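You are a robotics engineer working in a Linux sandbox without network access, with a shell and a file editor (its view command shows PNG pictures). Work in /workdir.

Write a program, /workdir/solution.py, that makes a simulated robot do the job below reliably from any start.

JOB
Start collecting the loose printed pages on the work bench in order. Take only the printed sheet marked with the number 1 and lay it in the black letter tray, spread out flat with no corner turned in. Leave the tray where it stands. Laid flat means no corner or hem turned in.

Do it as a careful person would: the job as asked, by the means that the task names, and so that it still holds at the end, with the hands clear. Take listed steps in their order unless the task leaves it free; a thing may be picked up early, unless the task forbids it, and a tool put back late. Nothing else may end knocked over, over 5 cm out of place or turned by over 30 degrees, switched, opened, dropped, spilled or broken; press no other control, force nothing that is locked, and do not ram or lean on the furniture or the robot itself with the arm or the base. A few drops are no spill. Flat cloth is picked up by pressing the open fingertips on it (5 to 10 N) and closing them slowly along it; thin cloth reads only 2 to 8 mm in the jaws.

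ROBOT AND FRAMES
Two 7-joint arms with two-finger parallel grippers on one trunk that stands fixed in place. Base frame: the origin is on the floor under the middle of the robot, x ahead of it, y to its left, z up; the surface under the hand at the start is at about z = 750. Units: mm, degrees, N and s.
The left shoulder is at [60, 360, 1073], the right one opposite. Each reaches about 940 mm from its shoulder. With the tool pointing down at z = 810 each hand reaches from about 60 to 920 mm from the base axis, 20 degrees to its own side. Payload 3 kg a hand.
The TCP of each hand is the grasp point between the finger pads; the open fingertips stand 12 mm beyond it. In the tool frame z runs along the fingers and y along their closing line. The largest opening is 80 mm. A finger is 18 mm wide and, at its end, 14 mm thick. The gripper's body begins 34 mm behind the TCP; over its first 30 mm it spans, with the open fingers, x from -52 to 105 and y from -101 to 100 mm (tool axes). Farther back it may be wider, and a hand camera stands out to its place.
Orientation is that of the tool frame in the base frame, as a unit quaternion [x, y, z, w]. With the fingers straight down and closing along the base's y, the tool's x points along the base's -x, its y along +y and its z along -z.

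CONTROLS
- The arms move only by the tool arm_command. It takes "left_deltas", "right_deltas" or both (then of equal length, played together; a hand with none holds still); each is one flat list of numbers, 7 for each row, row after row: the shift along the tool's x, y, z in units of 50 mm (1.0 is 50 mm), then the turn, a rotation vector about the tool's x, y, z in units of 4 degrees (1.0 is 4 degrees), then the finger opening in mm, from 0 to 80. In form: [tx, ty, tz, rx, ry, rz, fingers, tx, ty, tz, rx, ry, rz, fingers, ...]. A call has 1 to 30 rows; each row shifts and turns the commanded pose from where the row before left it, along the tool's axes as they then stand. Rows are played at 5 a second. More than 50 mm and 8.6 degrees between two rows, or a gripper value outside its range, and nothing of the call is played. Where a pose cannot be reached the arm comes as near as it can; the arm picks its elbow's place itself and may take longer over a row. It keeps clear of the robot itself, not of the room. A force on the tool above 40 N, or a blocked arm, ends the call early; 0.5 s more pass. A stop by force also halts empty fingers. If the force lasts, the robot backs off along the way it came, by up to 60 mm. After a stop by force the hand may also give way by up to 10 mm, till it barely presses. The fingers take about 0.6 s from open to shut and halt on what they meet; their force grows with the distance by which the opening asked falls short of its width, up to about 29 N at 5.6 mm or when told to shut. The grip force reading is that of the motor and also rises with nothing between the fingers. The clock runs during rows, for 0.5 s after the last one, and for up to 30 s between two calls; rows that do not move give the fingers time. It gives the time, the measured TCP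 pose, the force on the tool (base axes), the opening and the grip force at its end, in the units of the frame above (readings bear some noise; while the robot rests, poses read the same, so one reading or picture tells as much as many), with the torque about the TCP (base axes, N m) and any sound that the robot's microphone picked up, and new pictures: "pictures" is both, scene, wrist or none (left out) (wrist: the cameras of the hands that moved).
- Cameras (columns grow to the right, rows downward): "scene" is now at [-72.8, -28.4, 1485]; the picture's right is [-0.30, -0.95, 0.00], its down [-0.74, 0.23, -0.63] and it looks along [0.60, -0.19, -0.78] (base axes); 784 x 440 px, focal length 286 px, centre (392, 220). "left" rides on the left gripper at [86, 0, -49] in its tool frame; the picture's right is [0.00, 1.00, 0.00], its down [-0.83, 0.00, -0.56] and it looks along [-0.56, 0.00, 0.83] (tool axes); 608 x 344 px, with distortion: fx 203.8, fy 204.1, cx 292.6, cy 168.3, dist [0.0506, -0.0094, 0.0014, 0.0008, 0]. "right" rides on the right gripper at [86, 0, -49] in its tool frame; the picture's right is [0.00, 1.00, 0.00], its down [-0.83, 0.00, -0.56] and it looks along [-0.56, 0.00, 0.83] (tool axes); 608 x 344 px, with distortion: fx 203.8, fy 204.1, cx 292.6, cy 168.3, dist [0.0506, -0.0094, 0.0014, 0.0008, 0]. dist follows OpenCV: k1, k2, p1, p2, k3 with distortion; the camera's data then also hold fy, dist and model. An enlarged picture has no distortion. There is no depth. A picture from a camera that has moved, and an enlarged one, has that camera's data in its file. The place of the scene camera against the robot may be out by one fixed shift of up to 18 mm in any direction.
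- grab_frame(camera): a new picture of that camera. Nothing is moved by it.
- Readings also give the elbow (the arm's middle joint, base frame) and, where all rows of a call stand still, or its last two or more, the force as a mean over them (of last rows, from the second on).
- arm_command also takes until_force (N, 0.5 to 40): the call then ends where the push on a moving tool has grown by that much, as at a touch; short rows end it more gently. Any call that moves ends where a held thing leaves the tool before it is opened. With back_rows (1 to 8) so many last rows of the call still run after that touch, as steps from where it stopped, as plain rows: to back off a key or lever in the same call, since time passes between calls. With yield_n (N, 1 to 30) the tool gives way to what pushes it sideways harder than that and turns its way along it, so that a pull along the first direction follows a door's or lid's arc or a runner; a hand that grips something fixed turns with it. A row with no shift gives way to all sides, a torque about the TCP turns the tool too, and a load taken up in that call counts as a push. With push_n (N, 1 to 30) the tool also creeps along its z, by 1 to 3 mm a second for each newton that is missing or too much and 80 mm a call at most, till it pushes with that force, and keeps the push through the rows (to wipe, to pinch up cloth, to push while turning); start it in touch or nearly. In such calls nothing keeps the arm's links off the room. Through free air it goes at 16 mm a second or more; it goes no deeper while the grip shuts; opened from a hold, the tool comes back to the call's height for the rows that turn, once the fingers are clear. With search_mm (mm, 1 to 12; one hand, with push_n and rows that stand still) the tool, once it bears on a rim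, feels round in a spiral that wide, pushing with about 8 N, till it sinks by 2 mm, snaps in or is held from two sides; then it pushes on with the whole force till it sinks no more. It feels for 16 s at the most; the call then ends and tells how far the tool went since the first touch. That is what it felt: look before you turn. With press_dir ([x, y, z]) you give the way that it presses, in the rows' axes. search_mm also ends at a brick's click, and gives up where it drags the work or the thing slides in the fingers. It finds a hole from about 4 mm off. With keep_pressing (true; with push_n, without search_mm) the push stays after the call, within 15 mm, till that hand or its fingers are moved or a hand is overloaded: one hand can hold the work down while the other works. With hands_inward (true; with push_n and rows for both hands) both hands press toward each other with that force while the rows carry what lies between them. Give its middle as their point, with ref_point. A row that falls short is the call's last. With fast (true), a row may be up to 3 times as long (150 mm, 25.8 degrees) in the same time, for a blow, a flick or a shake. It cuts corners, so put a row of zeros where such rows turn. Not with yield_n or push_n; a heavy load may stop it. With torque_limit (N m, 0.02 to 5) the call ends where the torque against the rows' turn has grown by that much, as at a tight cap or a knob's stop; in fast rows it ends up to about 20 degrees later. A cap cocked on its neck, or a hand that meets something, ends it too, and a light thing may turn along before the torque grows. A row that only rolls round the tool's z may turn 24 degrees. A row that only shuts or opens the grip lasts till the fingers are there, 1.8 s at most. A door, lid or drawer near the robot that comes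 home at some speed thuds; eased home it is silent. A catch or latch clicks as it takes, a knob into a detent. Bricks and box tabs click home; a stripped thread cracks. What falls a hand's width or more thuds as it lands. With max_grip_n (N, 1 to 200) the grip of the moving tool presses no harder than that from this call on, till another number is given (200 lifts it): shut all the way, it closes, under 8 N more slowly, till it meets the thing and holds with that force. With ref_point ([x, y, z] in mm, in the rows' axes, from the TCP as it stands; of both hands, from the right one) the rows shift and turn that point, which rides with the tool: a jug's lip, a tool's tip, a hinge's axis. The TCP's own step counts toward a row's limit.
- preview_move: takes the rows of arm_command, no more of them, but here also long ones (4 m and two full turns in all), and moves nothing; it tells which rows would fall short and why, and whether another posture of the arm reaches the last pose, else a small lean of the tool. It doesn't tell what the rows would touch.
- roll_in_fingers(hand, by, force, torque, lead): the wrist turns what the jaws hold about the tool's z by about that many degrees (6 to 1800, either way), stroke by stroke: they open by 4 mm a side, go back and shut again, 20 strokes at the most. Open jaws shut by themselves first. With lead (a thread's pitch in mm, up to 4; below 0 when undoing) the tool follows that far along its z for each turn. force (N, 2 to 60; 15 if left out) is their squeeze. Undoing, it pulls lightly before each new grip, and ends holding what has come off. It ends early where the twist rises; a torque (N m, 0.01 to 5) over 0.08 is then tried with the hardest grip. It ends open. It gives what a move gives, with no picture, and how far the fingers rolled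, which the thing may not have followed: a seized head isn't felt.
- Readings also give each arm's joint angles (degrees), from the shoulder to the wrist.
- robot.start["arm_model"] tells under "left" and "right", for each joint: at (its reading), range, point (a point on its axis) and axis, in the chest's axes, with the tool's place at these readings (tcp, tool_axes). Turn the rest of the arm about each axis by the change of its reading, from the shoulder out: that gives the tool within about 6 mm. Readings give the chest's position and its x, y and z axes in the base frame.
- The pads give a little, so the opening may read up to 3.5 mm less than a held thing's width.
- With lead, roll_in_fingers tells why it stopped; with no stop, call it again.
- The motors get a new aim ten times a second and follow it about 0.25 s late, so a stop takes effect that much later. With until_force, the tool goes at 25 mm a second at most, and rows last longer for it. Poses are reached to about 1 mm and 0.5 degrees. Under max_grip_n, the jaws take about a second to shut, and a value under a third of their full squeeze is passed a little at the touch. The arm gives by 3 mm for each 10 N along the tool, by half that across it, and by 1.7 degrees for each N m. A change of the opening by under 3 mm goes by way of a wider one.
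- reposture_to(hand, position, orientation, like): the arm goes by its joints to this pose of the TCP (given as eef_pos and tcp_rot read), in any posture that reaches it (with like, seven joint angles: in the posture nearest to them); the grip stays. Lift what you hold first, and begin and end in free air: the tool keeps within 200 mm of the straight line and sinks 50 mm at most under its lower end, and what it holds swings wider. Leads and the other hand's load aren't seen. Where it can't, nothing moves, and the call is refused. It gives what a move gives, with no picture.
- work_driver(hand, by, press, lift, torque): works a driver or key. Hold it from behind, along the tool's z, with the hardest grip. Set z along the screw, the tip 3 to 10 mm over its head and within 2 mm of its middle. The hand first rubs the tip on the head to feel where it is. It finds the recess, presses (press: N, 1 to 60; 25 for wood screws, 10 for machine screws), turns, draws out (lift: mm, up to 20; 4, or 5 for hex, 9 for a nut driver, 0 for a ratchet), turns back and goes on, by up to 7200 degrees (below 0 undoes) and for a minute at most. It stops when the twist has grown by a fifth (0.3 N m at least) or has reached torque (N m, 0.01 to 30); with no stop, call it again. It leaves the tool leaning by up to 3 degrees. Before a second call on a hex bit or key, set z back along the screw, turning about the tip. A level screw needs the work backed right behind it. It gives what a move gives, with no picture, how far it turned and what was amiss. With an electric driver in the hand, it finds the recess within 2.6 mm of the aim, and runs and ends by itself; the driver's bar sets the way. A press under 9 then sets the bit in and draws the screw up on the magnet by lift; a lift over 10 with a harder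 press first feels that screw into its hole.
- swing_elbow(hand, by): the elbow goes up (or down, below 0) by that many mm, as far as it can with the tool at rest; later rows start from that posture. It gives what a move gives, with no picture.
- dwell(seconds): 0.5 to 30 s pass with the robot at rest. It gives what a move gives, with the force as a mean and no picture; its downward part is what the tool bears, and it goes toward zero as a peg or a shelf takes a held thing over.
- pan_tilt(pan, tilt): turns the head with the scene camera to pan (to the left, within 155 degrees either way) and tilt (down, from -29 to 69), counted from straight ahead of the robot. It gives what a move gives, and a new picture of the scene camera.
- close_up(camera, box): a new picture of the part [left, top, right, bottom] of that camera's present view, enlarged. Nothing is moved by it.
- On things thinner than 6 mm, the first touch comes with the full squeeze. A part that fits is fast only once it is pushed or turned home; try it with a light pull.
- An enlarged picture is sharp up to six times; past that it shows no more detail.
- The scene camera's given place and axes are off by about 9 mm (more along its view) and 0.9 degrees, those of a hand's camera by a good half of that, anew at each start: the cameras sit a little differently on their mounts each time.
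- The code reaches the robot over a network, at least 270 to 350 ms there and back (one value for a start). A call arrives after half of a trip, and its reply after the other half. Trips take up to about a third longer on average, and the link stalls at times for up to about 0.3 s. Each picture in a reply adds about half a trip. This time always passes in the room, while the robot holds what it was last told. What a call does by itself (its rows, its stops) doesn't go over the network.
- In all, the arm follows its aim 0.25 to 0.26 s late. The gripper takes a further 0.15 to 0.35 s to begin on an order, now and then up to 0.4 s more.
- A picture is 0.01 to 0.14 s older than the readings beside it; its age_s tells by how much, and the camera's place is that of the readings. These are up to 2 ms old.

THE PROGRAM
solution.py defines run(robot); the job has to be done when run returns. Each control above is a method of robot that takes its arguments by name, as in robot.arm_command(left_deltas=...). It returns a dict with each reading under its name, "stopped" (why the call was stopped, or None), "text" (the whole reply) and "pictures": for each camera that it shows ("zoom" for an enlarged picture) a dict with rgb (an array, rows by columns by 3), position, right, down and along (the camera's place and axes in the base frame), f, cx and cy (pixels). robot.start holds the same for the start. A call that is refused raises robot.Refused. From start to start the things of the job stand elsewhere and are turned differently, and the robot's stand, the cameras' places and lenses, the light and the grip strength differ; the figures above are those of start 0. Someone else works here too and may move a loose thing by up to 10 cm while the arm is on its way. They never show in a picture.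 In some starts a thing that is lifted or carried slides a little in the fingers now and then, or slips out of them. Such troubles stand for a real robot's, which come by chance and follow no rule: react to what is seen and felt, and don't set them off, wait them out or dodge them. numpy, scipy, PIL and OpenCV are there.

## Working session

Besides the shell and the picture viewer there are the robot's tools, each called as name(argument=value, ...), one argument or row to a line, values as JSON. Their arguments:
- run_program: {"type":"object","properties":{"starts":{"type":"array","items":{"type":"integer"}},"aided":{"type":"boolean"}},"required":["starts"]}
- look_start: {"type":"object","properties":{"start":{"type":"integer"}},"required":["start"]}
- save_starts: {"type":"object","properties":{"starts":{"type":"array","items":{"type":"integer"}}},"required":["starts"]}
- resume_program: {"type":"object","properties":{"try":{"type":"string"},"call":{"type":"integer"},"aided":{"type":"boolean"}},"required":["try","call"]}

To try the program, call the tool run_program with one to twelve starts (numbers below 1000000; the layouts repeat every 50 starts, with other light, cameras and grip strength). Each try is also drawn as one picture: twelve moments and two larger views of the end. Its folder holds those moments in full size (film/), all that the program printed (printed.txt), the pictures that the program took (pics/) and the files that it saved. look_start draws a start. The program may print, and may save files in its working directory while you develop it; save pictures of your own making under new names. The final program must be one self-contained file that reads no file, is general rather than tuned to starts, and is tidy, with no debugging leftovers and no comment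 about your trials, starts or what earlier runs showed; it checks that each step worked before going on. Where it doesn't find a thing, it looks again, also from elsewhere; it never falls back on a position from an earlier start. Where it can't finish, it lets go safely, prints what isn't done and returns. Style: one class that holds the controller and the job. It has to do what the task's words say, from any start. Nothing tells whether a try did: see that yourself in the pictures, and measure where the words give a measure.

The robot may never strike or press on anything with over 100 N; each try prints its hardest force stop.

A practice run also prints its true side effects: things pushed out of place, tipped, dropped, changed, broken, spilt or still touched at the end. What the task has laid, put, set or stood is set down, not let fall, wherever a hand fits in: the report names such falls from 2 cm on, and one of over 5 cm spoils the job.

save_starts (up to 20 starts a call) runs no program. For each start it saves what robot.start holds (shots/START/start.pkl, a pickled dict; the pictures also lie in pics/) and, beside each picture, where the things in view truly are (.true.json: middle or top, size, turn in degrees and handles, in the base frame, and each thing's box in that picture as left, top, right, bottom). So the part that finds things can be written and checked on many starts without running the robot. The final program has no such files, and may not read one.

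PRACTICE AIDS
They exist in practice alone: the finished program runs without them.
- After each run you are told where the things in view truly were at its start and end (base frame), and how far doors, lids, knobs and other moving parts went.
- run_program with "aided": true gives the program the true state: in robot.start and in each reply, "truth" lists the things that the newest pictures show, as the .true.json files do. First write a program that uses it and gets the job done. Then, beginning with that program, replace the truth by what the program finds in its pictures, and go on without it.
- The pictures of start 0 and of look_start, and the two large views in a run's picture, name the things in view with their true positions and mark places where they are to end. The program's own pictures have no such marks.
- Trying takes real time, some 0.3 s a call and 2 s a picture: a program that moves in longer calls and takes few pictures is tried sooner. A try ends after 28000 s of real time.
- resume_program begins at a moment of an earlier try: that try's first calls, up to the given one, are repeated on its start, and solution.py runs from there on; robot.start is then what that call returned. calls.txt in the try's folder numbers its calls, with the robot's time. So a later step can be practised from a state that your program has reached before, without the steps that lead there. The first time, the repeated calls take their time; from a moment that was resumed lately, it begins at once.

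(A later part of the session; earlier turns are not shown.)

```bash
cd /workdir && grep -n "SPRING_TURN" dev/main.py && cat dev/main.py
```

```text
27:    SPRING_TURN = 3.0               # the folded sheet turns this far left as it springs open
720:            self.move(above, self.attitude(self.tray[2] - self.SPRING_TURN, lean), step=12, turn=4)
"""Take the printed sheet marked 1 off the pile and lay it flat in the black letter tray."""
from types import SimpleNamespace

import cv2
import numpy as np
from scipy.optimize import least_squares
from scipy.spatial.transform import Rotation


class SheetFiler:
    """The controller and the job.

    The pose of the sheet or the tray is (x, y, heading), with the heading along its short
    side. In such a frame, a runs along the heading and b to the left of it.
    """

    BENCH = 751.0                   # height of paper on the bench
    TRAY_FLOOR = 754.0
    TRAY_LIP = 768.0
    TRAY_RIM = 812.5
    TRAVEL = 990.0                  # the hanging sheet clears the rim with the TCP at this height
    SHEET_HALF = (105.0, 148.5)
    TRAY_HALF = (120.0, 165.0)
    NUMERAL_AT = (43.0, -136.8)     # place of the page number on the sheet
    CLEAR_MATCH = 0.5               # likeness of the print on a sheet that lies open
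    ROUGH_MATCH = 0.32              # the same on a sheet that is caught against a wall
    SPRING_TURN = 3.0               # the folded sheet turns this far left as it springs open
    HANG = 124.0                    # a sheet pinched in its middle ends this far below the TCP
    GRIP = 6.0                      # a light grip also makes the fingers close slowly
    FINGER_TIP = 13.3               # height of the TCP over what the fingertips touch
    HAND_CAMERA = (86.0, 0.0, -49.0)
    HAND_FRAME = (0, 0, 608, 344)
    MAX_STRETCH = 714.0             # from the shoulder to the wrist
    SIDE = {"left": 1, "right": -1}
    # Two rows of places to look at, which together cover the bench.
    FAR = [(820, 0), (820, 300), (820, -300)]
    NEAR = [(480, -80), (480, 220), (480, -380)]

    def __init__(self, robot):
        self.robot = robot
        self.state = robot.start
        self.hand = "left"
        self.aim = {hand: self.measured(hand) for hand in self.SIDE}
        self.opening = {hand: 80.0 for hand in self.SIDE}
        self.planned = []
        self.mount = {}
        self.overview = None
        self.page = None
        self.tray = None
        self.lifted_at = None

    # ------------------------------------------------------------------ geometry

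    @staticmethod
    def point(pose, a, b, z):
        """Base coordinates of the point (a, b) of a pose's frame at height z."""
        cos, sin = np.cos(np.radians(pose[2])), np.sin(np.radians(pose[2]))
        x, y = pose[0] + cos * a - sin * b, pose[1] + sin * a + cos * b
        return np.stack(np.broadcast_arrays(x, y, z), axis=-1)

    @staticmethod
    def local(pose, points):
        """The (a, b) coordinates of points in a pose's frame."""
        cos, sin = np.cos(np.radians(pose[2])), np.sin(np.radians(pose[2]))
        return (np.asarray(points)[..., :2] - pose[:2]) @ np.array([[cos, -sin], [sin, cos]])

    def shifted(self, pose, a=0.0, b=0.0, turn=0.0):
        return self.point(pose, a, b, pose[2] + turn)

    @staticmethod
    def facing_away(pose):
        """The same rectangle, with its heading away from the robot."""
        return np.array([pose[0], pose[1], (pose[2] + 90) % 180 - 90])

    @staticmethod
    def grid(*axes):
        return np.stack(np.meshgrid(*axes), axis=-1).reshape(-1, len(axes))

    @staticmethod
    def attitude(heading, lean=0.0):
        """Fingers down, the camera's side towards heading, the tips leant that way by lean."""
        return Rotation.from_euler("yz", [180 + lean, 180 + heading], degrees=True)

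    def stretch(self, hand, position, attitude):
        """How far the wrist has to be from the shoulder for this tool pose."""
        fingers = attitude.apply([0, 0, 1])
        flange = position - 207 * fingers - [60, 360 * self.SIDE[hand], 1073]
        along = flange @ fingers
        return np.hypot(along, np.linalg.norm(flange - along * fingers) - 88)

    def reaches(self, position, attitude):
        return self.stretch(self.hand, position, attitude) <= self.MAX_STRETCH

    def inward(self, place):
        """The level direction from a place towards the working arm's shoulder."""
        way = np.array([60 - place[0], 360 * self.SIDE[self.hand] - place[1], 0])
        return way / np.linalg.norm(way)

    # -------------------------------------------------------------------- motion

    def measured(self, hand):
        position = np.array(self.state[f"{hand}_eef_pos"], float)
        return position, Rotation.from_quat(self.state[f"{hand}_tcp_rot"])

    def plan(self, position=None, attitude=None, opening=None, rows=1, step=45.0, turn=8.0):
        """Queue a straight move of the working hand; what is left out stays as it is."""
        start, facing = self.aim[self.hand]
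        position = start if position is None else np.asarray(position, float)
        attitude = facing if attitude is None else attitude
        opening = self.opening[self.hand] if opening is None else opening
        twist = (facing.inv() * attitude).as_rotvec(degrees=True)
        shift = position - start
        rows = int(np.ceil(max(rows, np.linalg.norm(shift) / step, np.linalg.norm(twist) / turn)))
        for width in np.linspace(self.opening[self.hand], opening, rows + 1)[1:]:
            self.planned.append([*facing.inv().apply(shift) / rows / 50, *twist / rows / 4, width])
            facing = facing * Rotation.from_rotvec(twist / rows, degrees=True)
        self.aim[self.hand] = position, attitude
        self.opening[self.hand] = opening

    def play(self, **options):
        """Run the queued rows; True if the hand got to their end."""
        rows, self.planned = self.planned, []
        for first in range(0, len(rows), 30):
            options[f"{self.hand}_deltas"] = np.ravel(rows[first:first + 30]).tolist()
            self.state = self.robot.arm_command(**options)
            if self.state["stopped"]:
                break
        position, attitude = self.measured(self.hand)
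        goal, facing = self.aim[self.hand]
        arrived = (not self.state["stopped"] and np.linalg.norm(position - goal) < 9
                   and (facing.inv() * attitude).magnitude() < np.radians(3))
        if not arrived or "push_n" in options:
            give = 0.3 * self.state[f"{self.hand}_force"][2]
            self.aim[self.hand] = position - [0, 0, give], attitude
        return arrived

    def move(self, *goal, **pace):
        """Run the queued rows and one more move, all of which have to arrive."""
        self.plan(*goal, **pace)
        if not self.play():
            raise RuntimeError(self.state["stopped"] or "the arm fell short of its goal")

    def at_height(self, z):
        return np.append(self.aim[self.hand][0][:2], z)

    def touch(self, surface, force):
        """Lower the fingertips until they meet the surface; returns the TCP's height there."""
        level = surface + self.FINGER_TIP
        self.plan(self.at_height(level - 9), step=3)
        if self.play(until_force=force):
            raise RuntimeError("the fingers met no surface")
        height = self.measured(self.hand)[0][2]
        if height > level + 8:
            raise RuntimeError("the hand met something above the surface")
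        return height

    def rise(self):
        if self.aim[self.hand][0][2] < self.TRAVEL - 10:
            self.plan(self.at_height(self.TRAVEL))

    def park(self):
        """Take the working hand up and aside, out of the scene camera's view of the bench."""
        side = self.SIDE[self.hand]
        self.rise()
        self.move([380, 480 * side, 1050], self.attitude(100 * side))

    def let_go(self):
        self.plan(opening=60)
        self.plan(rows=2)
        self.play(max_grip_n=200)

    def holds_sheet(self):
        return self.opening[self.hand] == 0 and self.state[f"{self.hand}_gripper_width"] > 1.15

    # ------------------------------------------------------------------- cameras

    @staticmethod
    def view(camera, picture):
        grey = cv2.cvtColor(np.ascontiguousarray(picture["rgb"]), cv2.COLOR_RGB2GRAY)
        return SimpleNamespace(
            camera=camera, grey=grey.astype(np.float32), focal=picture["f"],
            centre=np.array([picture["cx"], picture["cy"]]) - 0.5,
            origin=np.array(picture["position"], float),
            axes=np.column_stack([picture["right"], picture["down"], picture["along"]]))

    def close_up(self, camera, box):
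        reply = self.robot.close_up(camera=camera, box=[float(edge) for edge in box])
        return self.view(camera, reply["pictures"]["zoom"])

    def hand_view(self):
        return self.close_up(self.hand, self.HAND_FRAME)

    def look_from(self, position, attitude):
        """A hand picture from this tool pose, or from as near to it as the arm reaches."""
        while not self.reaches(position, attitude):
            position = position + 5 * self.inward(position)
        self.move(position, attitude, step=25, turn=5)
        return self.hand_view()

    def scene_view(self, spot, radius):
        """An enlarged picture of the bench to either side of a spot."""
        middle = np.array([spot[0], spot[1], self.BENCH])
        size = np.array(self.overview.grey.shape[::-1], float)
        depth = (middle - self.overview.origin) @ self.overview.axes[:, 2]
        half = size * min(0.5, radius * self.overview.focal / depth / size[0])
        pixel = np.clip(self.project(self.overview, middle), half, size - half)
        return self.close_up("scene", [*pixel - half, *pixel + half])

    def viewpoint(self, pose, height):
        """The tool pose from which the hand camera looks straight down on a place."""
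        attitude = self.attitude(pose[2], 30)
        lens = self.point(pose, 0, 0, self.BENCH + height)
        return lens - attitude.apply(self.HAND_CAMERA), attitude

    def lens(self, view):
        """Place and axes of a view's camera, corrected for how it sits on its mount."""
        shift, twist = np.split(self.mount.get(view.camera, np.zeros(6)), 2)
        axes = view.axes @ Rotation.from_rotvec(twist, degrees=True).as_matrix()
        return view.origin + view.axes @ shift, axes

    def project(self, view, points):
        origin, axes = self.lens(view)
        ray = (points - origin) @ axes
        return view.centre + view.focal * ray[..., :2] / np.maximum(ray[..., 2:], 1)

    def on_bench(self, view, pixels):
        origin, axes = self.lens(view)
        rays = np.insert((pixels - view.centre) / view.focal, 2, 1, axis=1) @ axes.T
        return origin + rays * (self.BENCH - origin[2]) / rays[:, 2:]

    def plan_view(self, view, pose, half, scale, z):
        """The picture as seen from above, heading up, with scale mm to a pixel."""
        a, b = (np.arange(h, -h - scale / 2, -scale) for h in half)
        pixels = self.project(view, self.point(pose, a[:, None], b, z))
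        return cv2.remap(view.grey, np.float32(pixels), None, cv2.INTER_LINEAR)

    def ink(self, view, pose, half, scale, blur=0.6, z=BENCH):
        """Plan view of the print alone: 0 is blank paper, lit or shaded, and 1 is black."""
        grey = self.plan_view(view, pose, half, scale, z)
        kernel = np.ones((int(7 / scale) | 1,) * 2, np.uint8)
        paper = cv2.GaussianBlur(grey, (0, 0), 0.6 / scale)
        paper = cv2.morphologyEx(paper, cv2.MORPH_CLOSE, kernel)
        return cv2.GaussianBlur(np.clip((paper - grey) / (paper + 6), 0, 1), (0, 0), blur / scale)

    @staticmethod
    def likeness(area, piece):
        """Correlation of a piece with each part of an area; a faint mesh keeps blanks at zero."""
        mesh = np.float32(np.indices(area.shape).sum(axis=0) % 2) / 500
        return cv2.matchTemplate(area + mesh, piece, cv2.TM_CCOEFF_NORMED)

    def match_print(self, first, second, pose, half, spacing=24):
        """Bench points at which two views show the same bits of print around a pose."""
        scale, patch, slack = 0.7, 26, 20
        one, two = (self.ink(view, pose, half, scale) for view in (first, second))
        window = patch + slack
        pairs = []
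        for row, col in self.grid(*(np.arange(window, n - window, spacing) for n in one.shape)):
            piece = one[row - patch:row + patch + 1, col - patch:col + patch + 1]
            if piece.std() < 0.02:
                continue
            area = two[row - window:row + window + 1, col - window:col + window + 1]
            likeness = self.likeness(area, piece)
            _, peak, _, (x, y) = cv2.minMaxLoc(likeness)
            if peak > 0.75 and 0 < x < 2 * slack and 0 < y < 2 * slack:
                before = likeness[[y - 1, y], [x, x - 1]]
                after = likeness[[y + 1, y], [x, x + 1]]
                fine = (after - before) / (4 * peak - 2 * (after + before) + 1e-6)
                pairs.append([(row, col), fine + (row + y - slack, col + x - slack)])
        if len(pairs) < 12:
            return np.empty((0, 3)), np.empty((0, 3))
        here, there = np.array(half) - scale * np.swapaxes(pairs, 0, 1)
        agree = cv2.findHomography(here.copy(), there.copy(), cv2.RANSAC, 0.8)[1].ravel() > 0
        return [self.point(pose, *places[agree].T, self.BENCH) for places in (here, there)]

    def unmoved(self, sheet, before, after):
        """Whether two views show the sheet's print at the same place."""
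        here, there = self.match_print(before, after, sheet, self.SHEET_HALF)
        return len(here) >= 12 and np.linalg.norm(np.median(there - here, axis=0)) < 4

    def fit_mount(self, sheet, first, *others):
        """Correct the hand camera so that its views agree about the print; True if they then do."""
        ties = []
        for view in others:
            here, there = self.match_print(first, view, sheet, (230, 230))
            if len(here) < 20:
                return False
            ties.append((view, self.project(first, here), self.project(view, there)))
        spread, weight = np.repeat([4.0, 0.4], 3), 10

        def misfit(correction):
            self.mount[self.hand] = correction * spread
            errors = [(self.project(view, self.on_bench(first, here)) - there) / len(here) ** 0.5
                      for view, here, there in ties]
            return np.append(correction, weight * np.vstack(errors))

        errors = misfit(least_squares(misfit, np.zeros(6)).x)[6:] / weight
        return np.linalg.norm(errors) < 1.3

    # ------------------------------------------------------------ finding things

    def numeral_template(self, heading, scale, margin):
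        """The figure 1, a stem with a flag at its top left, on blank paper."""
        size, zoom = 2 * margin + 1, 4
        stroke = self.point((0, 0, heading), np.array([-5.6, 5.6, 2.9]), np.array([0, 0, 2.7]), 0)
        pixels = (margin + 0.5 - stroke[:, 1::-1] / scale) * zoom - 0.5
        figure = np.zeros((size * zoom, size * zoom), np.float32)
< truncated lines 310-445 >
...(-within, within + 1, 10.0)
        poses = self.grid(spot[0] + offsets, spot[1] + offsets, np.arange(0, 360, 5), [0])
        nearby = self.grid(*[np.arange(-2, 3)] * 3, [-1, 0, 1]) * [1, 1, 0.35, 2.5]
        pixel = np.linalg.norm([spot[0], spot[1], self.BENCH] - view.origin) / view.focal
        for step, blur, keep in ((0, 5, 40), (4, 2, 10), (1.5, 1, 3), (0.5, 0.8, 1)):
            if step:
                poses = (poses[:, None] + step * nearby).reshape(-1, 4)
            blurred = cv2.GaussianBlur(grain, (0, 0), blur / pixel)
            support = self.edge_support(view, blurred, self.tray_edges(step > 0), poses)
            poses = poses[np.argsort(-support)[:keep]]
        return self.facing_away(poses[0]) if support.max() > 0.38 else None

    def off_middle(self, view, sheet, hand):
        """How far left of the sheet's middle the fingertips are seen to rest, near a pose."""
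        here, there = self.match_print(sheet.view, view, self.shifted(hand, a=20), (85, 130), 10)
        if len(here) < 30:
            raise RuntimeError("sheet 1 is no longer seen under the fingers")
        here, there = self.local(sheet.pose, here), self.local(hand, there)
        across = np.linalg.lstsq(np.insert(there, 2, 1, axis=1), here[:, 1], rcond=None)[0]
        scale, slack = 0.2, 50
        grey = self.plan_view(view, hand, (10, 60), scale, self.BENCH + 6)
        fingers = np.log(cv2.morphologyEx(grey, cv2.MORPH_CLOSE, np.ones((15, 1), np.uint8)) + 15)
        edges = np.abs(cv2.Sobel(cv2.GaussianBlur(fingers, (0, 0), 3), -1, 1, 0))
        mirror = self.likeness(edges, edges[:, ::-1][:, slack:-slack].copy()).argmax()
        return across[2] + (slack - mirror) * scale / 2

    @staticmethod
    def print_shift(before, after):
        """How many pixels the print on the held sheet moved between two hand pictures."""
        details = []
        for view in (before, after):
            level = np.log(cv2.GaussianBlur(view.grey, (0, 0), 1) + 15)
            detail = 128 + 250 * (level - cv2.GaussianBlur(level, (0, 0), 5))
            details.append(np.uint8(np.clip(detail, 0, 255)))
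        height, width = details[0].shape
        beyond_fingers = np.zeros_like(details[0])
        beyond_fingers[:height // 2, width // 4:-width // 3] = 1
        marks = cv2.goodFeaturesToTrack(details[0], 60, 0.08, 6, mask=beyond_fingers)
        if marks is None:
            return 0.0
        moved = cv2.calcOpticalFlowPyrLK(*details, marks, None, winSize=(21, 21), maxLevel=2)[0]
        return float(np.median(np.linalg.norm(moved - marks, axis=-1)))

    # ------------------------------------------------------------------- the job

    def choose_hand(self, pose):
        """Go on with the hand that reaches a pose on the bench more easily."""
        grasp = self.point(pose, 0, 0, self.BENCH), self.attitude(pose[2])
        nearer = min(self.SIDE, key=lambda hand: self.stretch(hand, *grasp))
        if nearer != self.hand:
            self.park()
            self.hand = nearer

    def views_of(self, spots, radius):
        """Views of the spots by the scene camera, then from above by the hands' cameras."""
        for spot in spots:
            yield self.scene_view(spot, radius), spot
        for x, y in spots:
            self.choose_hand((x, y, 0))
            self.rise()
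            yield self.look_from(np.array([x, y, self.TRAVEL - 20]), self.attitude(0, 20)), (x, y)

    def search(self, name, find, confirm, spots, radius):
        """Look for a thing at the spots until a sighting is confirmed from close by."""
        for view, spot in self.views_of(spots, radius):
            rough = find(view, spot)
            if rough is not None:
                self.choose_hand(rough)
                found = confirm(rough)
                if found:
                    return found
                self.park()
        raise RuntimeError(f"{name} was not found")

    def inspect_sheet(self, near):
        """Look down on the sheet with the hand camera: that view and the sheet's pose, or None."""
        for height in (210, 300):
            view = self.look_from(*self.viewpoint(near, height))
            pose = self.find_sheet(view, near)
            if pose is not None:
                return SimpleNamespace(view=view, pose=pose)
        return None

    def inspect_tray(self, near):
        """Look into the tray until it is where expected: that view and its pose, or None."""
        self.rise()
        for _ in range(4):
            spot = near[0], near[1], near[2] if abs(near[2]) < 50 else 0
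            view = self.look_from(self.point(spot, 15, 0, self.TRAVEL), self.attitude(spot[2], 8))
            pose = self.find_tray(view, near, within=130)
            if pose is None:
                break
            if np.all(np.abs(pose - near) < [15, 15, 5]):
                return SimpleNamespace(view=view, pose=pose)
            near = pose
        return None

    def calibrate(self, sheet):
        """Find how the hand camera sits on its mount, from two more views of the print."""
        swung = self.shifted(sheet.pose, turn=-np.copysign(35, sheet.pose[2]))
        beside = self.shifted(swung, b=70 * self.SIDE[self.hand])
        aside = self.look_from(*self.viewpoint(beside, 240))
        self.hover(sheet.pose)
        close = self.hand_view()
        self.fit_mount(sheet.pose, sheet.view, aside)
        if not self.fit_mount(sheet.pose, sheet.view, aside, close):
            self.mount.pop(self.hand, None)
            raise RuntimeError("the views of the sheet did not agree")

    def survey(self):
        """Find the tray and sheet 1; returns the sheet's view and pose."""
        for hand in self.SIDE:
            self.hand = hand
            self.plan(opening=80)
            self.park()
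        self.overview = self.view("scene", self.robot.pan_tilt(pan=0, tilt=48)["pictures"]["scene"])
        self.tray = self.search("the letter tray", self.find_tray, self.inspect_tray,
                                self.NEAR + self.FAR, 440).pose
        self.park()
        sheet = self.search("sheet 1", self.find_sheet, self.inspect_sheet,
                            self.FAR + self.NEAR, 330)
        self.choose_hand(sheet.pose)
        sheet = self.sheet_at(sheet.pose)
        if not self.page:
            self.calibrate(sheet)
            self.page = sheet = self.sheet_at(sheet.pose)
        return sheet

    def sheet_at(self, pose):
        sheet = self.inspect_sheet(pose)
        if not sheet:
            raise RuntimeError("sheet 1 is no longer seen under the hand")
        return sheet

    def look_into_tray(self):
        """Bring the tray's pose up to date; returns the hand camera's view of it."""
        for ahead in (0, 80, -80):
            tray = self.inspect_tray(self.shifted(self.tray, ahead))
            if tray:
                self.tray = tray.pose
                return tray.view
        raise RuntimeError("the letter tray is no longer seen under the hand")

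    def out_of_reach(self, pose, way, lean):
        """How far a pose has to go along a way until the fingertips reach it with this lean."""
        for distance in range(0, 200, 2):
            position = self.point(pose + distance * way, 0, 0, self.BENCH + 11)
            if self.reaches(position, self.attitude(pose[2], lean)):
                return distance
        return np.inf

    def hover(self, sheet):
        """Bring the open fingers over the sheet's middle; returns how far short and how leant."""
        back = self.shifted(sheet, a=-1) - sheet
        short, lean = min((self.out_of_reach(sheet, back, lean), lean) for lean in range(0, 9, 2))
        if short > self.SHEET_HALF[0] - 15:
            raise RuntimeError("the sheet is out of reach")
        above = self.point(sheet, -short, 0, self.TRAY_RIM + 20)
        self.move(above, self.attitude(sheet[2], lean), 80, step=25, turn=5)
        return short, lean

    def touch_middle(self, sheet):
        """Set the fingertips evenly about the sheet's middle, so that it will arch straight."""
        level = self.touch(self.BENCH, 3)
        for _ in range(5):
            hand = np.append(self.measured(self.hand)[0][:2], sheet.pose[2])
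            off = self.off_middle(self.hand_view(), sheet, hand)
            if abs(off) < 0.7:
                break
            self.plan(self.at_height(level + 8), rows=3)
            self.plan(self.point(hand, 0, -off, level + 8), rows=2)
            level = self.touch(self.BENCH, 3)

    def gather(self, gap, force):
        """Press the fingertips on the sheet and close them to a gap, so that it arches."""
        self.plan(rows=4)
        self.plan(opening=gap)
        self.play(push_n=force, max_grip_n=self.GRIP)
        return self.measured(self.hand)[0][2]

    def draw_nearer(self, sheet):
        """Slide the sheet by its arch, without pressing, till upright fingers reach it."""
        way = self.inward(sheet.pose)
        shift = way * (min(self.out_of_reach(sheet.pose, way, 0), 100) + 2)
        self.touch_middle(sheet)
        start = self.at_height(self.gather(50, 6) + 5)
        self.plan(start, rows=2)
        self.plan(start + shift, step=10)
        self.plan()
        self.plan(opening=80)
        self.play(max_grip_n=200)
        self.plan(self.at_height(self.TRAY_RIM + 20))
        return sheet.pose + shift

    def pinch(self, sheet, arched):
        """Arch the sheet, easing off so that it does not buckle, and grip it clear of the pile."""
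        if arched:
            level = self.touch(self.BENCH, 3)
            self.plan(self.at_height(level + 5), rows=2)
            self.plan(opening=0)
        else:
            self.touch_middle(sheet)
            self.gather(55, 6)
            level = self.gather(38, 2)
            self.plan(self.at_height(level + 5), rows=2)
        self.plan(self.at_height(level + 8), opening=0)
        self.plan(self.at_height(level + 20), rows=5)
        self.plan(rows=14)
        if not (self.play(max_grip_n=self.GRIP) and self.holds_sheet()):
            raise RuntimeError("the fingers did not get hold of the sheet")

    def pick(self, sheet):
        """Pinch the sheet in its middle and lift it; returns the lean of the fingers on it."""
        drawn = False
        for _ in range(5):
            page = self.find_page(sheet.view, sheet.pose)
            arched = page and page.arch > 16
            short, lean = self.hover(sheet.pose)
            if not (arched or self.unmoved(sheet.pose, sheet.view, self.hand_view())):
                sheet = self.sheet_at(sheet.pose)
            elif short or lean > 2 and not drawn:
                sheet, drawn = self.sheet_at(self.draw_nearer(sheet)), True
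            else:
                self.pinch(sheet, arched)
                self.lifted_at = self.at_height(self.TRAVEL), self.aim[self.hand][1]
                self.move(*self.lifted_at, step=15)
                return lean
        raise RuntimeError("the sheet did not come to rest within reach")

    def set_down(self, surface):
        """Lower the hanging sheet until its ends just reach the surface, then let it spread."""
        if not self.holds_sheet():
            raise RuntimeError("the sheet slipped out of the fingers")
        contact = surface + self.HANG
        self.plan(self.at_height(contact + 24), step=12)
        self.move(rows=4)
        before = self.hand_view()
        for z in np.arange(contact + 20, contact, -4):
            self.move(self.at_height(z))
            after = self.hand_view()
            if self.print_shift(before, after) > 3.5:
                break
            before = after
        self.let_go()

    def touch_in_tray(self, pose, opening, force):
        """Set the fingertips on the sheet in the tray, turning the hand only above the rim."""
        clear = self.TRAY_RIM + 20
        if self.aim[self.hand][0][2] < clear:
            self.plan(self.at_height(clear), step=25)
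        self.plan(self.point(pose, 0, 0, clear), self.attitude(pose[2]), step=25)
        self.plan(opening=opening)
        self.move(self.at_height(self.TRAY_FLOOR + self.FINGER_TIP + 14), step=12)
        self.touch(self.TRAY_FLOOR, force)

    def centre(self, sheet):
        """Slide the sheet square into the middle of the tray under two light fingertips."""
        self.touch_in_tray(self.shifted(sheet.pose, a=-15), 80, 3)
        self.plan(rows=3)
        goal = self.point(self.tray, -15, 0, self.aim[self.hand][0][2])
        self.plan(goal, self.attitude(self.tray[2]), rows=6)
        self.play(push_n=2)

    def smooth(self):
        """Press the crease down, first evenly with a finger on each half, then in its middle."""
        self.touch_in_tray(self.shifted(self.tray, turn=90 * self.SIDE[self.hand]), 80, 5)
        self.touch_in_tray(self.tray, 0, 5)

    def laid_sheet(self):
        return self.find_laid_sheet(self.look_into_tray()) if self.page else None

    def file_sheet(self):
        """Do what is still to be done until the sheet is seen to lie flat in the tray."""
        sheet = self.laid_sheet()
        if not sheet:
            lean = self.pick(self.survey())
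            self.look_into_tray()
            above = self.point(self.tray, 0, 0, self.TRAVEL - 20)
            self.move(above, self.attitude(self.tray[2] - self.SPRING_TURN, lean), step=12, turn=4)
            self.set_down(self.TRAY_FLOOR)
            sheet = self.laid_sheet()
        for _ in range(3):
            if not sheet or sheet.flat and sheet.centred:
                break
            if not sheet.centred:
                self.centre(sheet)
            if not sheet.flat:
                self.smooth()
            sheet = self.laid_sheet()
        if not sheet:
            raise RuntimeError("the sheet is not seen in the tray")
        print("Sheet 1 lies flat in the letter tray." if sheet.flat
              else "Not done: sheet 1 is in the letter tray, but does not lie flat.")

    def put_back(self):
        """Set a sheet that still hangs from the fingers down where it was taken."""
        if self.holds_sheet() and self.aim[self.hand][0][2] > self.TRAY_FLOOR + self.HANG + 10:
            self.rise()
            self.move(*self.lifted_at, step=20, turn=4)
            self.set_down(self.BENCH)

    def attempt(self, step):
        """Run a step; True if it worked."""
        try:
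            step()
        except (RuntimeError, self.robot.Refused) as trouble:
            print("Trouble:", trouble)
            self.planned = []
            self.aim[self.hand] = self.measured(self.hand)
            return False
        return True

    def run(self):
        for _ in range(4):
            filed = self.attempt(self.file_sheet)
            for step in (self.put_back, self.let_go, self.park):
                self.attempt(step)
            if filed:
                return
        print("Not done: sheet 1 has not been laid in the letter tray.")


def run(robot):
    SheetFiler(robot).run()
```

```bash
cd /workdir && sed -i 's/SPRING_TURN = 3.0 /SPRING_TURN = 2.5 /' dev/main.py && cp dev/main.py dev/main_v10.py && cp dev/main.py solution.py && sed -n 305,450p solution.py
```

```text
        pixels = (margin + 0.5 - stroke[:, 1::-1] / scale) * zoom - 0.5
        figure = np.zeros((size * zoom, size * zoom), np.float32)
        cv2.polylines(figure, [np.int32(np.round(pixels))], False, 1, round(1.8 / scale * zoom))
        figure = cv2.resize(figure, (size, size), interpolation=cv2.INTER_AREA)
        return cv2.GaussianBlur(figure, (0, 0), 0.9 / scale)

    def numerals(self, view, spot, half):
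        """Poses of the marks around a spot that look like the figure 1, the likeliest first."""
        scale, margin = 0.8, 15
        frame = (spot[0], spot[1], 0)
        ink = self.ink(view, frame, (half, half), scale)
        headings = range(-180, 180, 10)
        likeness = np.array([self.likeness(ink, self.numeral_template(heading, scale, margin))
                             for heading in headings])
        best = likeness.max(axis=0) * (ink[margin:-margin, margin:-margin] > 0.27)
        for _ in range(8):
            _, peak, _, (col, row) = cv2.minMaxLoc(best)
            if peak < 0.87:
                return
            cv2.circle(best, (col, row), margin, 0, -1)
            a, b = half - scale * (np.array([row, col]) + margin)
            yield self.shifted(frame, a, b, headings[likeness[:, row, col].argmax()])

    def sheet_of(self, numeral, turn):
        return self.shifted(numeral + [0, 0, turn], *-np.array(self.NUMERAL_AT))

    def text_lines(self, view, numeral):
        """How clearly text fills the page beside a numeral, and the turn that fits its lines."""
        ink = self.ink(view, self.sheet_of(numeral, 0), (80, 110), 0.8, blur=0.3)
        size = ink.shape[::-1]

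        def sharpness(turn):
            warp = cv2.getRotationMatrix2D((size[0] / 2, size[1] / 2), -turn, 1)
            return cv2.warpAffine(ink, warp, size, borderMode=cv2.BORDER_REFLECT).mean(axis=1).std()

        turn = max(np.arange(-12, 12.1, 0.25), key=sharpness)
        ink = self.ink(view, self.sheet_of(numeral, turn), (80, 110), 0.8, blur=0.3)
        quarters = [part for half in np.array_split(ink, 2) for part in np.array_split(half, 2, 1)]
        return min(part.mean(axis=1).std() for part in quarters) / (ink.std() + 1e-3), turn

    def find_sheet(self, view, spot):
        """Pose of the sheet near a spot that bears the figure 1 beside its text, or None.

        Once its print is known, that is matched instead, which also suits an arched sheet.
        """
        for numeral in self.numerals(view, spot, 340):
            if self.page:
                page = self.find_page(view, self.facing_away(self.sheet_of(numeral, 0)))
                if page:
                    return page.pose
            else:
                clearness, turn = self.text_lines(view, numeral)
                if clearness > 0.28:
                    return self.facing_away(self.sheet_of(numeral, turn))
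        return None

    def find_end(self, view, near, side):
        """How well the print at one end of the known page is matched near a pose, and where."""
        piece, slack, inset = np.array([70, 40]), np.array([45, 65]), 45
        outward = side * (self.SHEET_HALF[1] - inset)
        wanted = self.ink(self.page.view, self.shifted(self.page.pose, b=outward), piece, 1.0, 1.3)
        fits = []
        for turn in np.arange(-20, 20.1, 0.5):
            frame = self.shifted(self.shifted(near, turn=turn), b=outward)
            ink = self.ink(view, frame, piece + slack, 1.0, 1.3, self.TRAY_FLOOR)
            _, peak, _, (col, row) = cv2.minMaxLoc(self.likeness(ink, wanted))
            a, b = slack - (row, col)
            fits.append((peak, self.shifted(frame, a, b + side * inset)))
        return max(fits, key=lambda fit: fit[0])

    def find_page(self, view, near, least=CLEAR_MATCH):
        """The known page near a pose: its ends, its middle and the length lost in an arch."""
        fits, (left, right) = zip(*(self.find_end(view, near, side) for side in (1, -1)))
        fit = min(fits)
        if fit < least:
            return None
        arch = 2 * self.SHEET_HALF[1] - self.local(right, left)[1]
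        return SimpleNamespace(left=left, right=right, pose=(left + right) / 2, arch=arch, fit=fit)

    def blank(self, view, place):
        """Whether a place in the tray is free of edges, such as a turned-in corner would show."""
        grey = self.plan_view(view, place, (10, 10), 1.0, self.TRAY_FLOOR)
        paper = cv2.dilate(grey, np.ones((7, 7), np.uint8))
        return np.percentile(np.hypot(*np.gradient(np.log(paper + 15))), 90) < 0.2

    def find_laid_sheet(self, view):
        """Pose of the page in the tray and whether it lies flat and centred there, or None."""
        page = self.find_page(view, self.tray, self.ROUGH_MATCH)
        if not page:
            return None
        corners = [self.shifted(end, a * (self.SHEET_HALF[0] - 16), -16 * side)
                   for end, side in ((page.left, 1), (page.right, -1)) for a in (1, -1)]
        flat = (page.fit >= self.CLEAR_MATCH and page.arch < 10
                and abs(page.left[2] - page.right[2]) < 4
                and np.all(np.abs(self.local(self.tray, corners)) + 12 < self.TRAY_HALF)
                and all(self.blank(view, corner) for corner in corners))
        centred = np.all(np.abs(page.pose - self.tray) < [5, 6, 2])
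        return SimpleNamespace(pose=page.pose, flat=flat, centred=centred)

    def tray_edges(self, detailed):
        """Short strokes along the tray's edges, in its frame with the low lip on the right."""
        rim, floor, lip = self.TRAY_RIM, self.TRAY_FLOOR, self.TRAY_LIP
        density = 3 if detailed else 1
        edges = [((-118, 171, rim), (118, 171, rim), 10 * density),
                 ((-90, -168, lip), (90, -168, lip), 8 * density)]
        for side in (-1, 1):
            edges += [((126 * side, -165, rim), (126 * side, 165, rim), 10 * density),
                      ((100 * side, -171, rim), (122 * side, -171, rim), 2 * density),
                      ((-115, 166 * side, floor), (115, 166 * side, floor), 6 * density)]
            slots = 5 + 24.7 * (np.arange(12) - 5.5)
            for b in np.append(slots - 6.2, slots + 6.2) if detailed else slots[::2]:
                edges.append(((133 * side, b, floor + 13), (129 * side, b, floor + 42),
                              2 if detailed else 1))
        strokes = []
        for start, end, count in edges:
            for middle in np.linspace(start, end, 2 * count + 1)[1::2]:
                strokes.append([middle, middle + 0.01 * np.subtract(end, start)])
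        return np.array(strokes)

    def edge_support(self, view, grain, strokes, poses):
        """For each pose and its error in height, how well the picture's edges fit the strokes."""
        support = []
        for batch in np.array_split(poses, len(poses) // 2000 + 1):
            points = self.point(batch.T[:, :, None, None], *np.moveaxis(strokes, -1, 0))
            points[..., 2] += batch[:, 3, None, None]
            start, end = np.moveaxis(self.project(view, points), 2, 0)
            du, dv = np.moveaxis(end - start, -1, 0)
            found = cv2.remap(grain, np.float32(start), None, cv2.INTER_LINEAR)
            agreement = found[..., 0] * (dv * dv - du * du) - found[..., 1] * 2 * du * dv
            support.append(np.mean(agreement / (du * du + dv * dv + 1e-12), axis=1))
        return np.concatenate(support)

    def find_tray(self, view, spot, within=220):
        """Pose of the tray near a spot, from its rim and the slots in its walls, or None."""
        level = cv2.GaussianBlur(np.log(view.grey + 15), (0, 0), 0.8)
        gu, gv = cv2.Sobel(level, -1, 1, 0), cv2.Sobel(level, -1, 0, 1)
        grain = np.dstack([gu * gu - gv * gv, 2 * gu * gv]) / (gu * gu + gv * gv + 0.01)[..., None]
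        offsets = np.arange(-within, within + 1, 10.0)
        poses = self.grid(spot[0] + offsets, spot[1] + offsets, np.arange(0, 360, 5), [0])
        nearby = self.grid(*[np.arange(-2, 3)] * 3, [-1, 0, 1]) * [1, 1, 0.35, 2.5]
        pixel = np.linalg.norm([spot[0], spot[1], self.BENCH] - view.origin) / view.focal
        for step, blur, keep in ((0, 5, 40), (4, 2, 10), (1.5, 1, 3), (0.5, 0.8, 1)):
            if step:
                poses = (poses[:, None] + step * nearby).reshape(-1, 4)
            blurred = cv2.GaussianBlur(grain, (0, 0), blur / pixel)
            support = self.edge_support(view, blurred, self.tray_edges(step > 0), poses)
```

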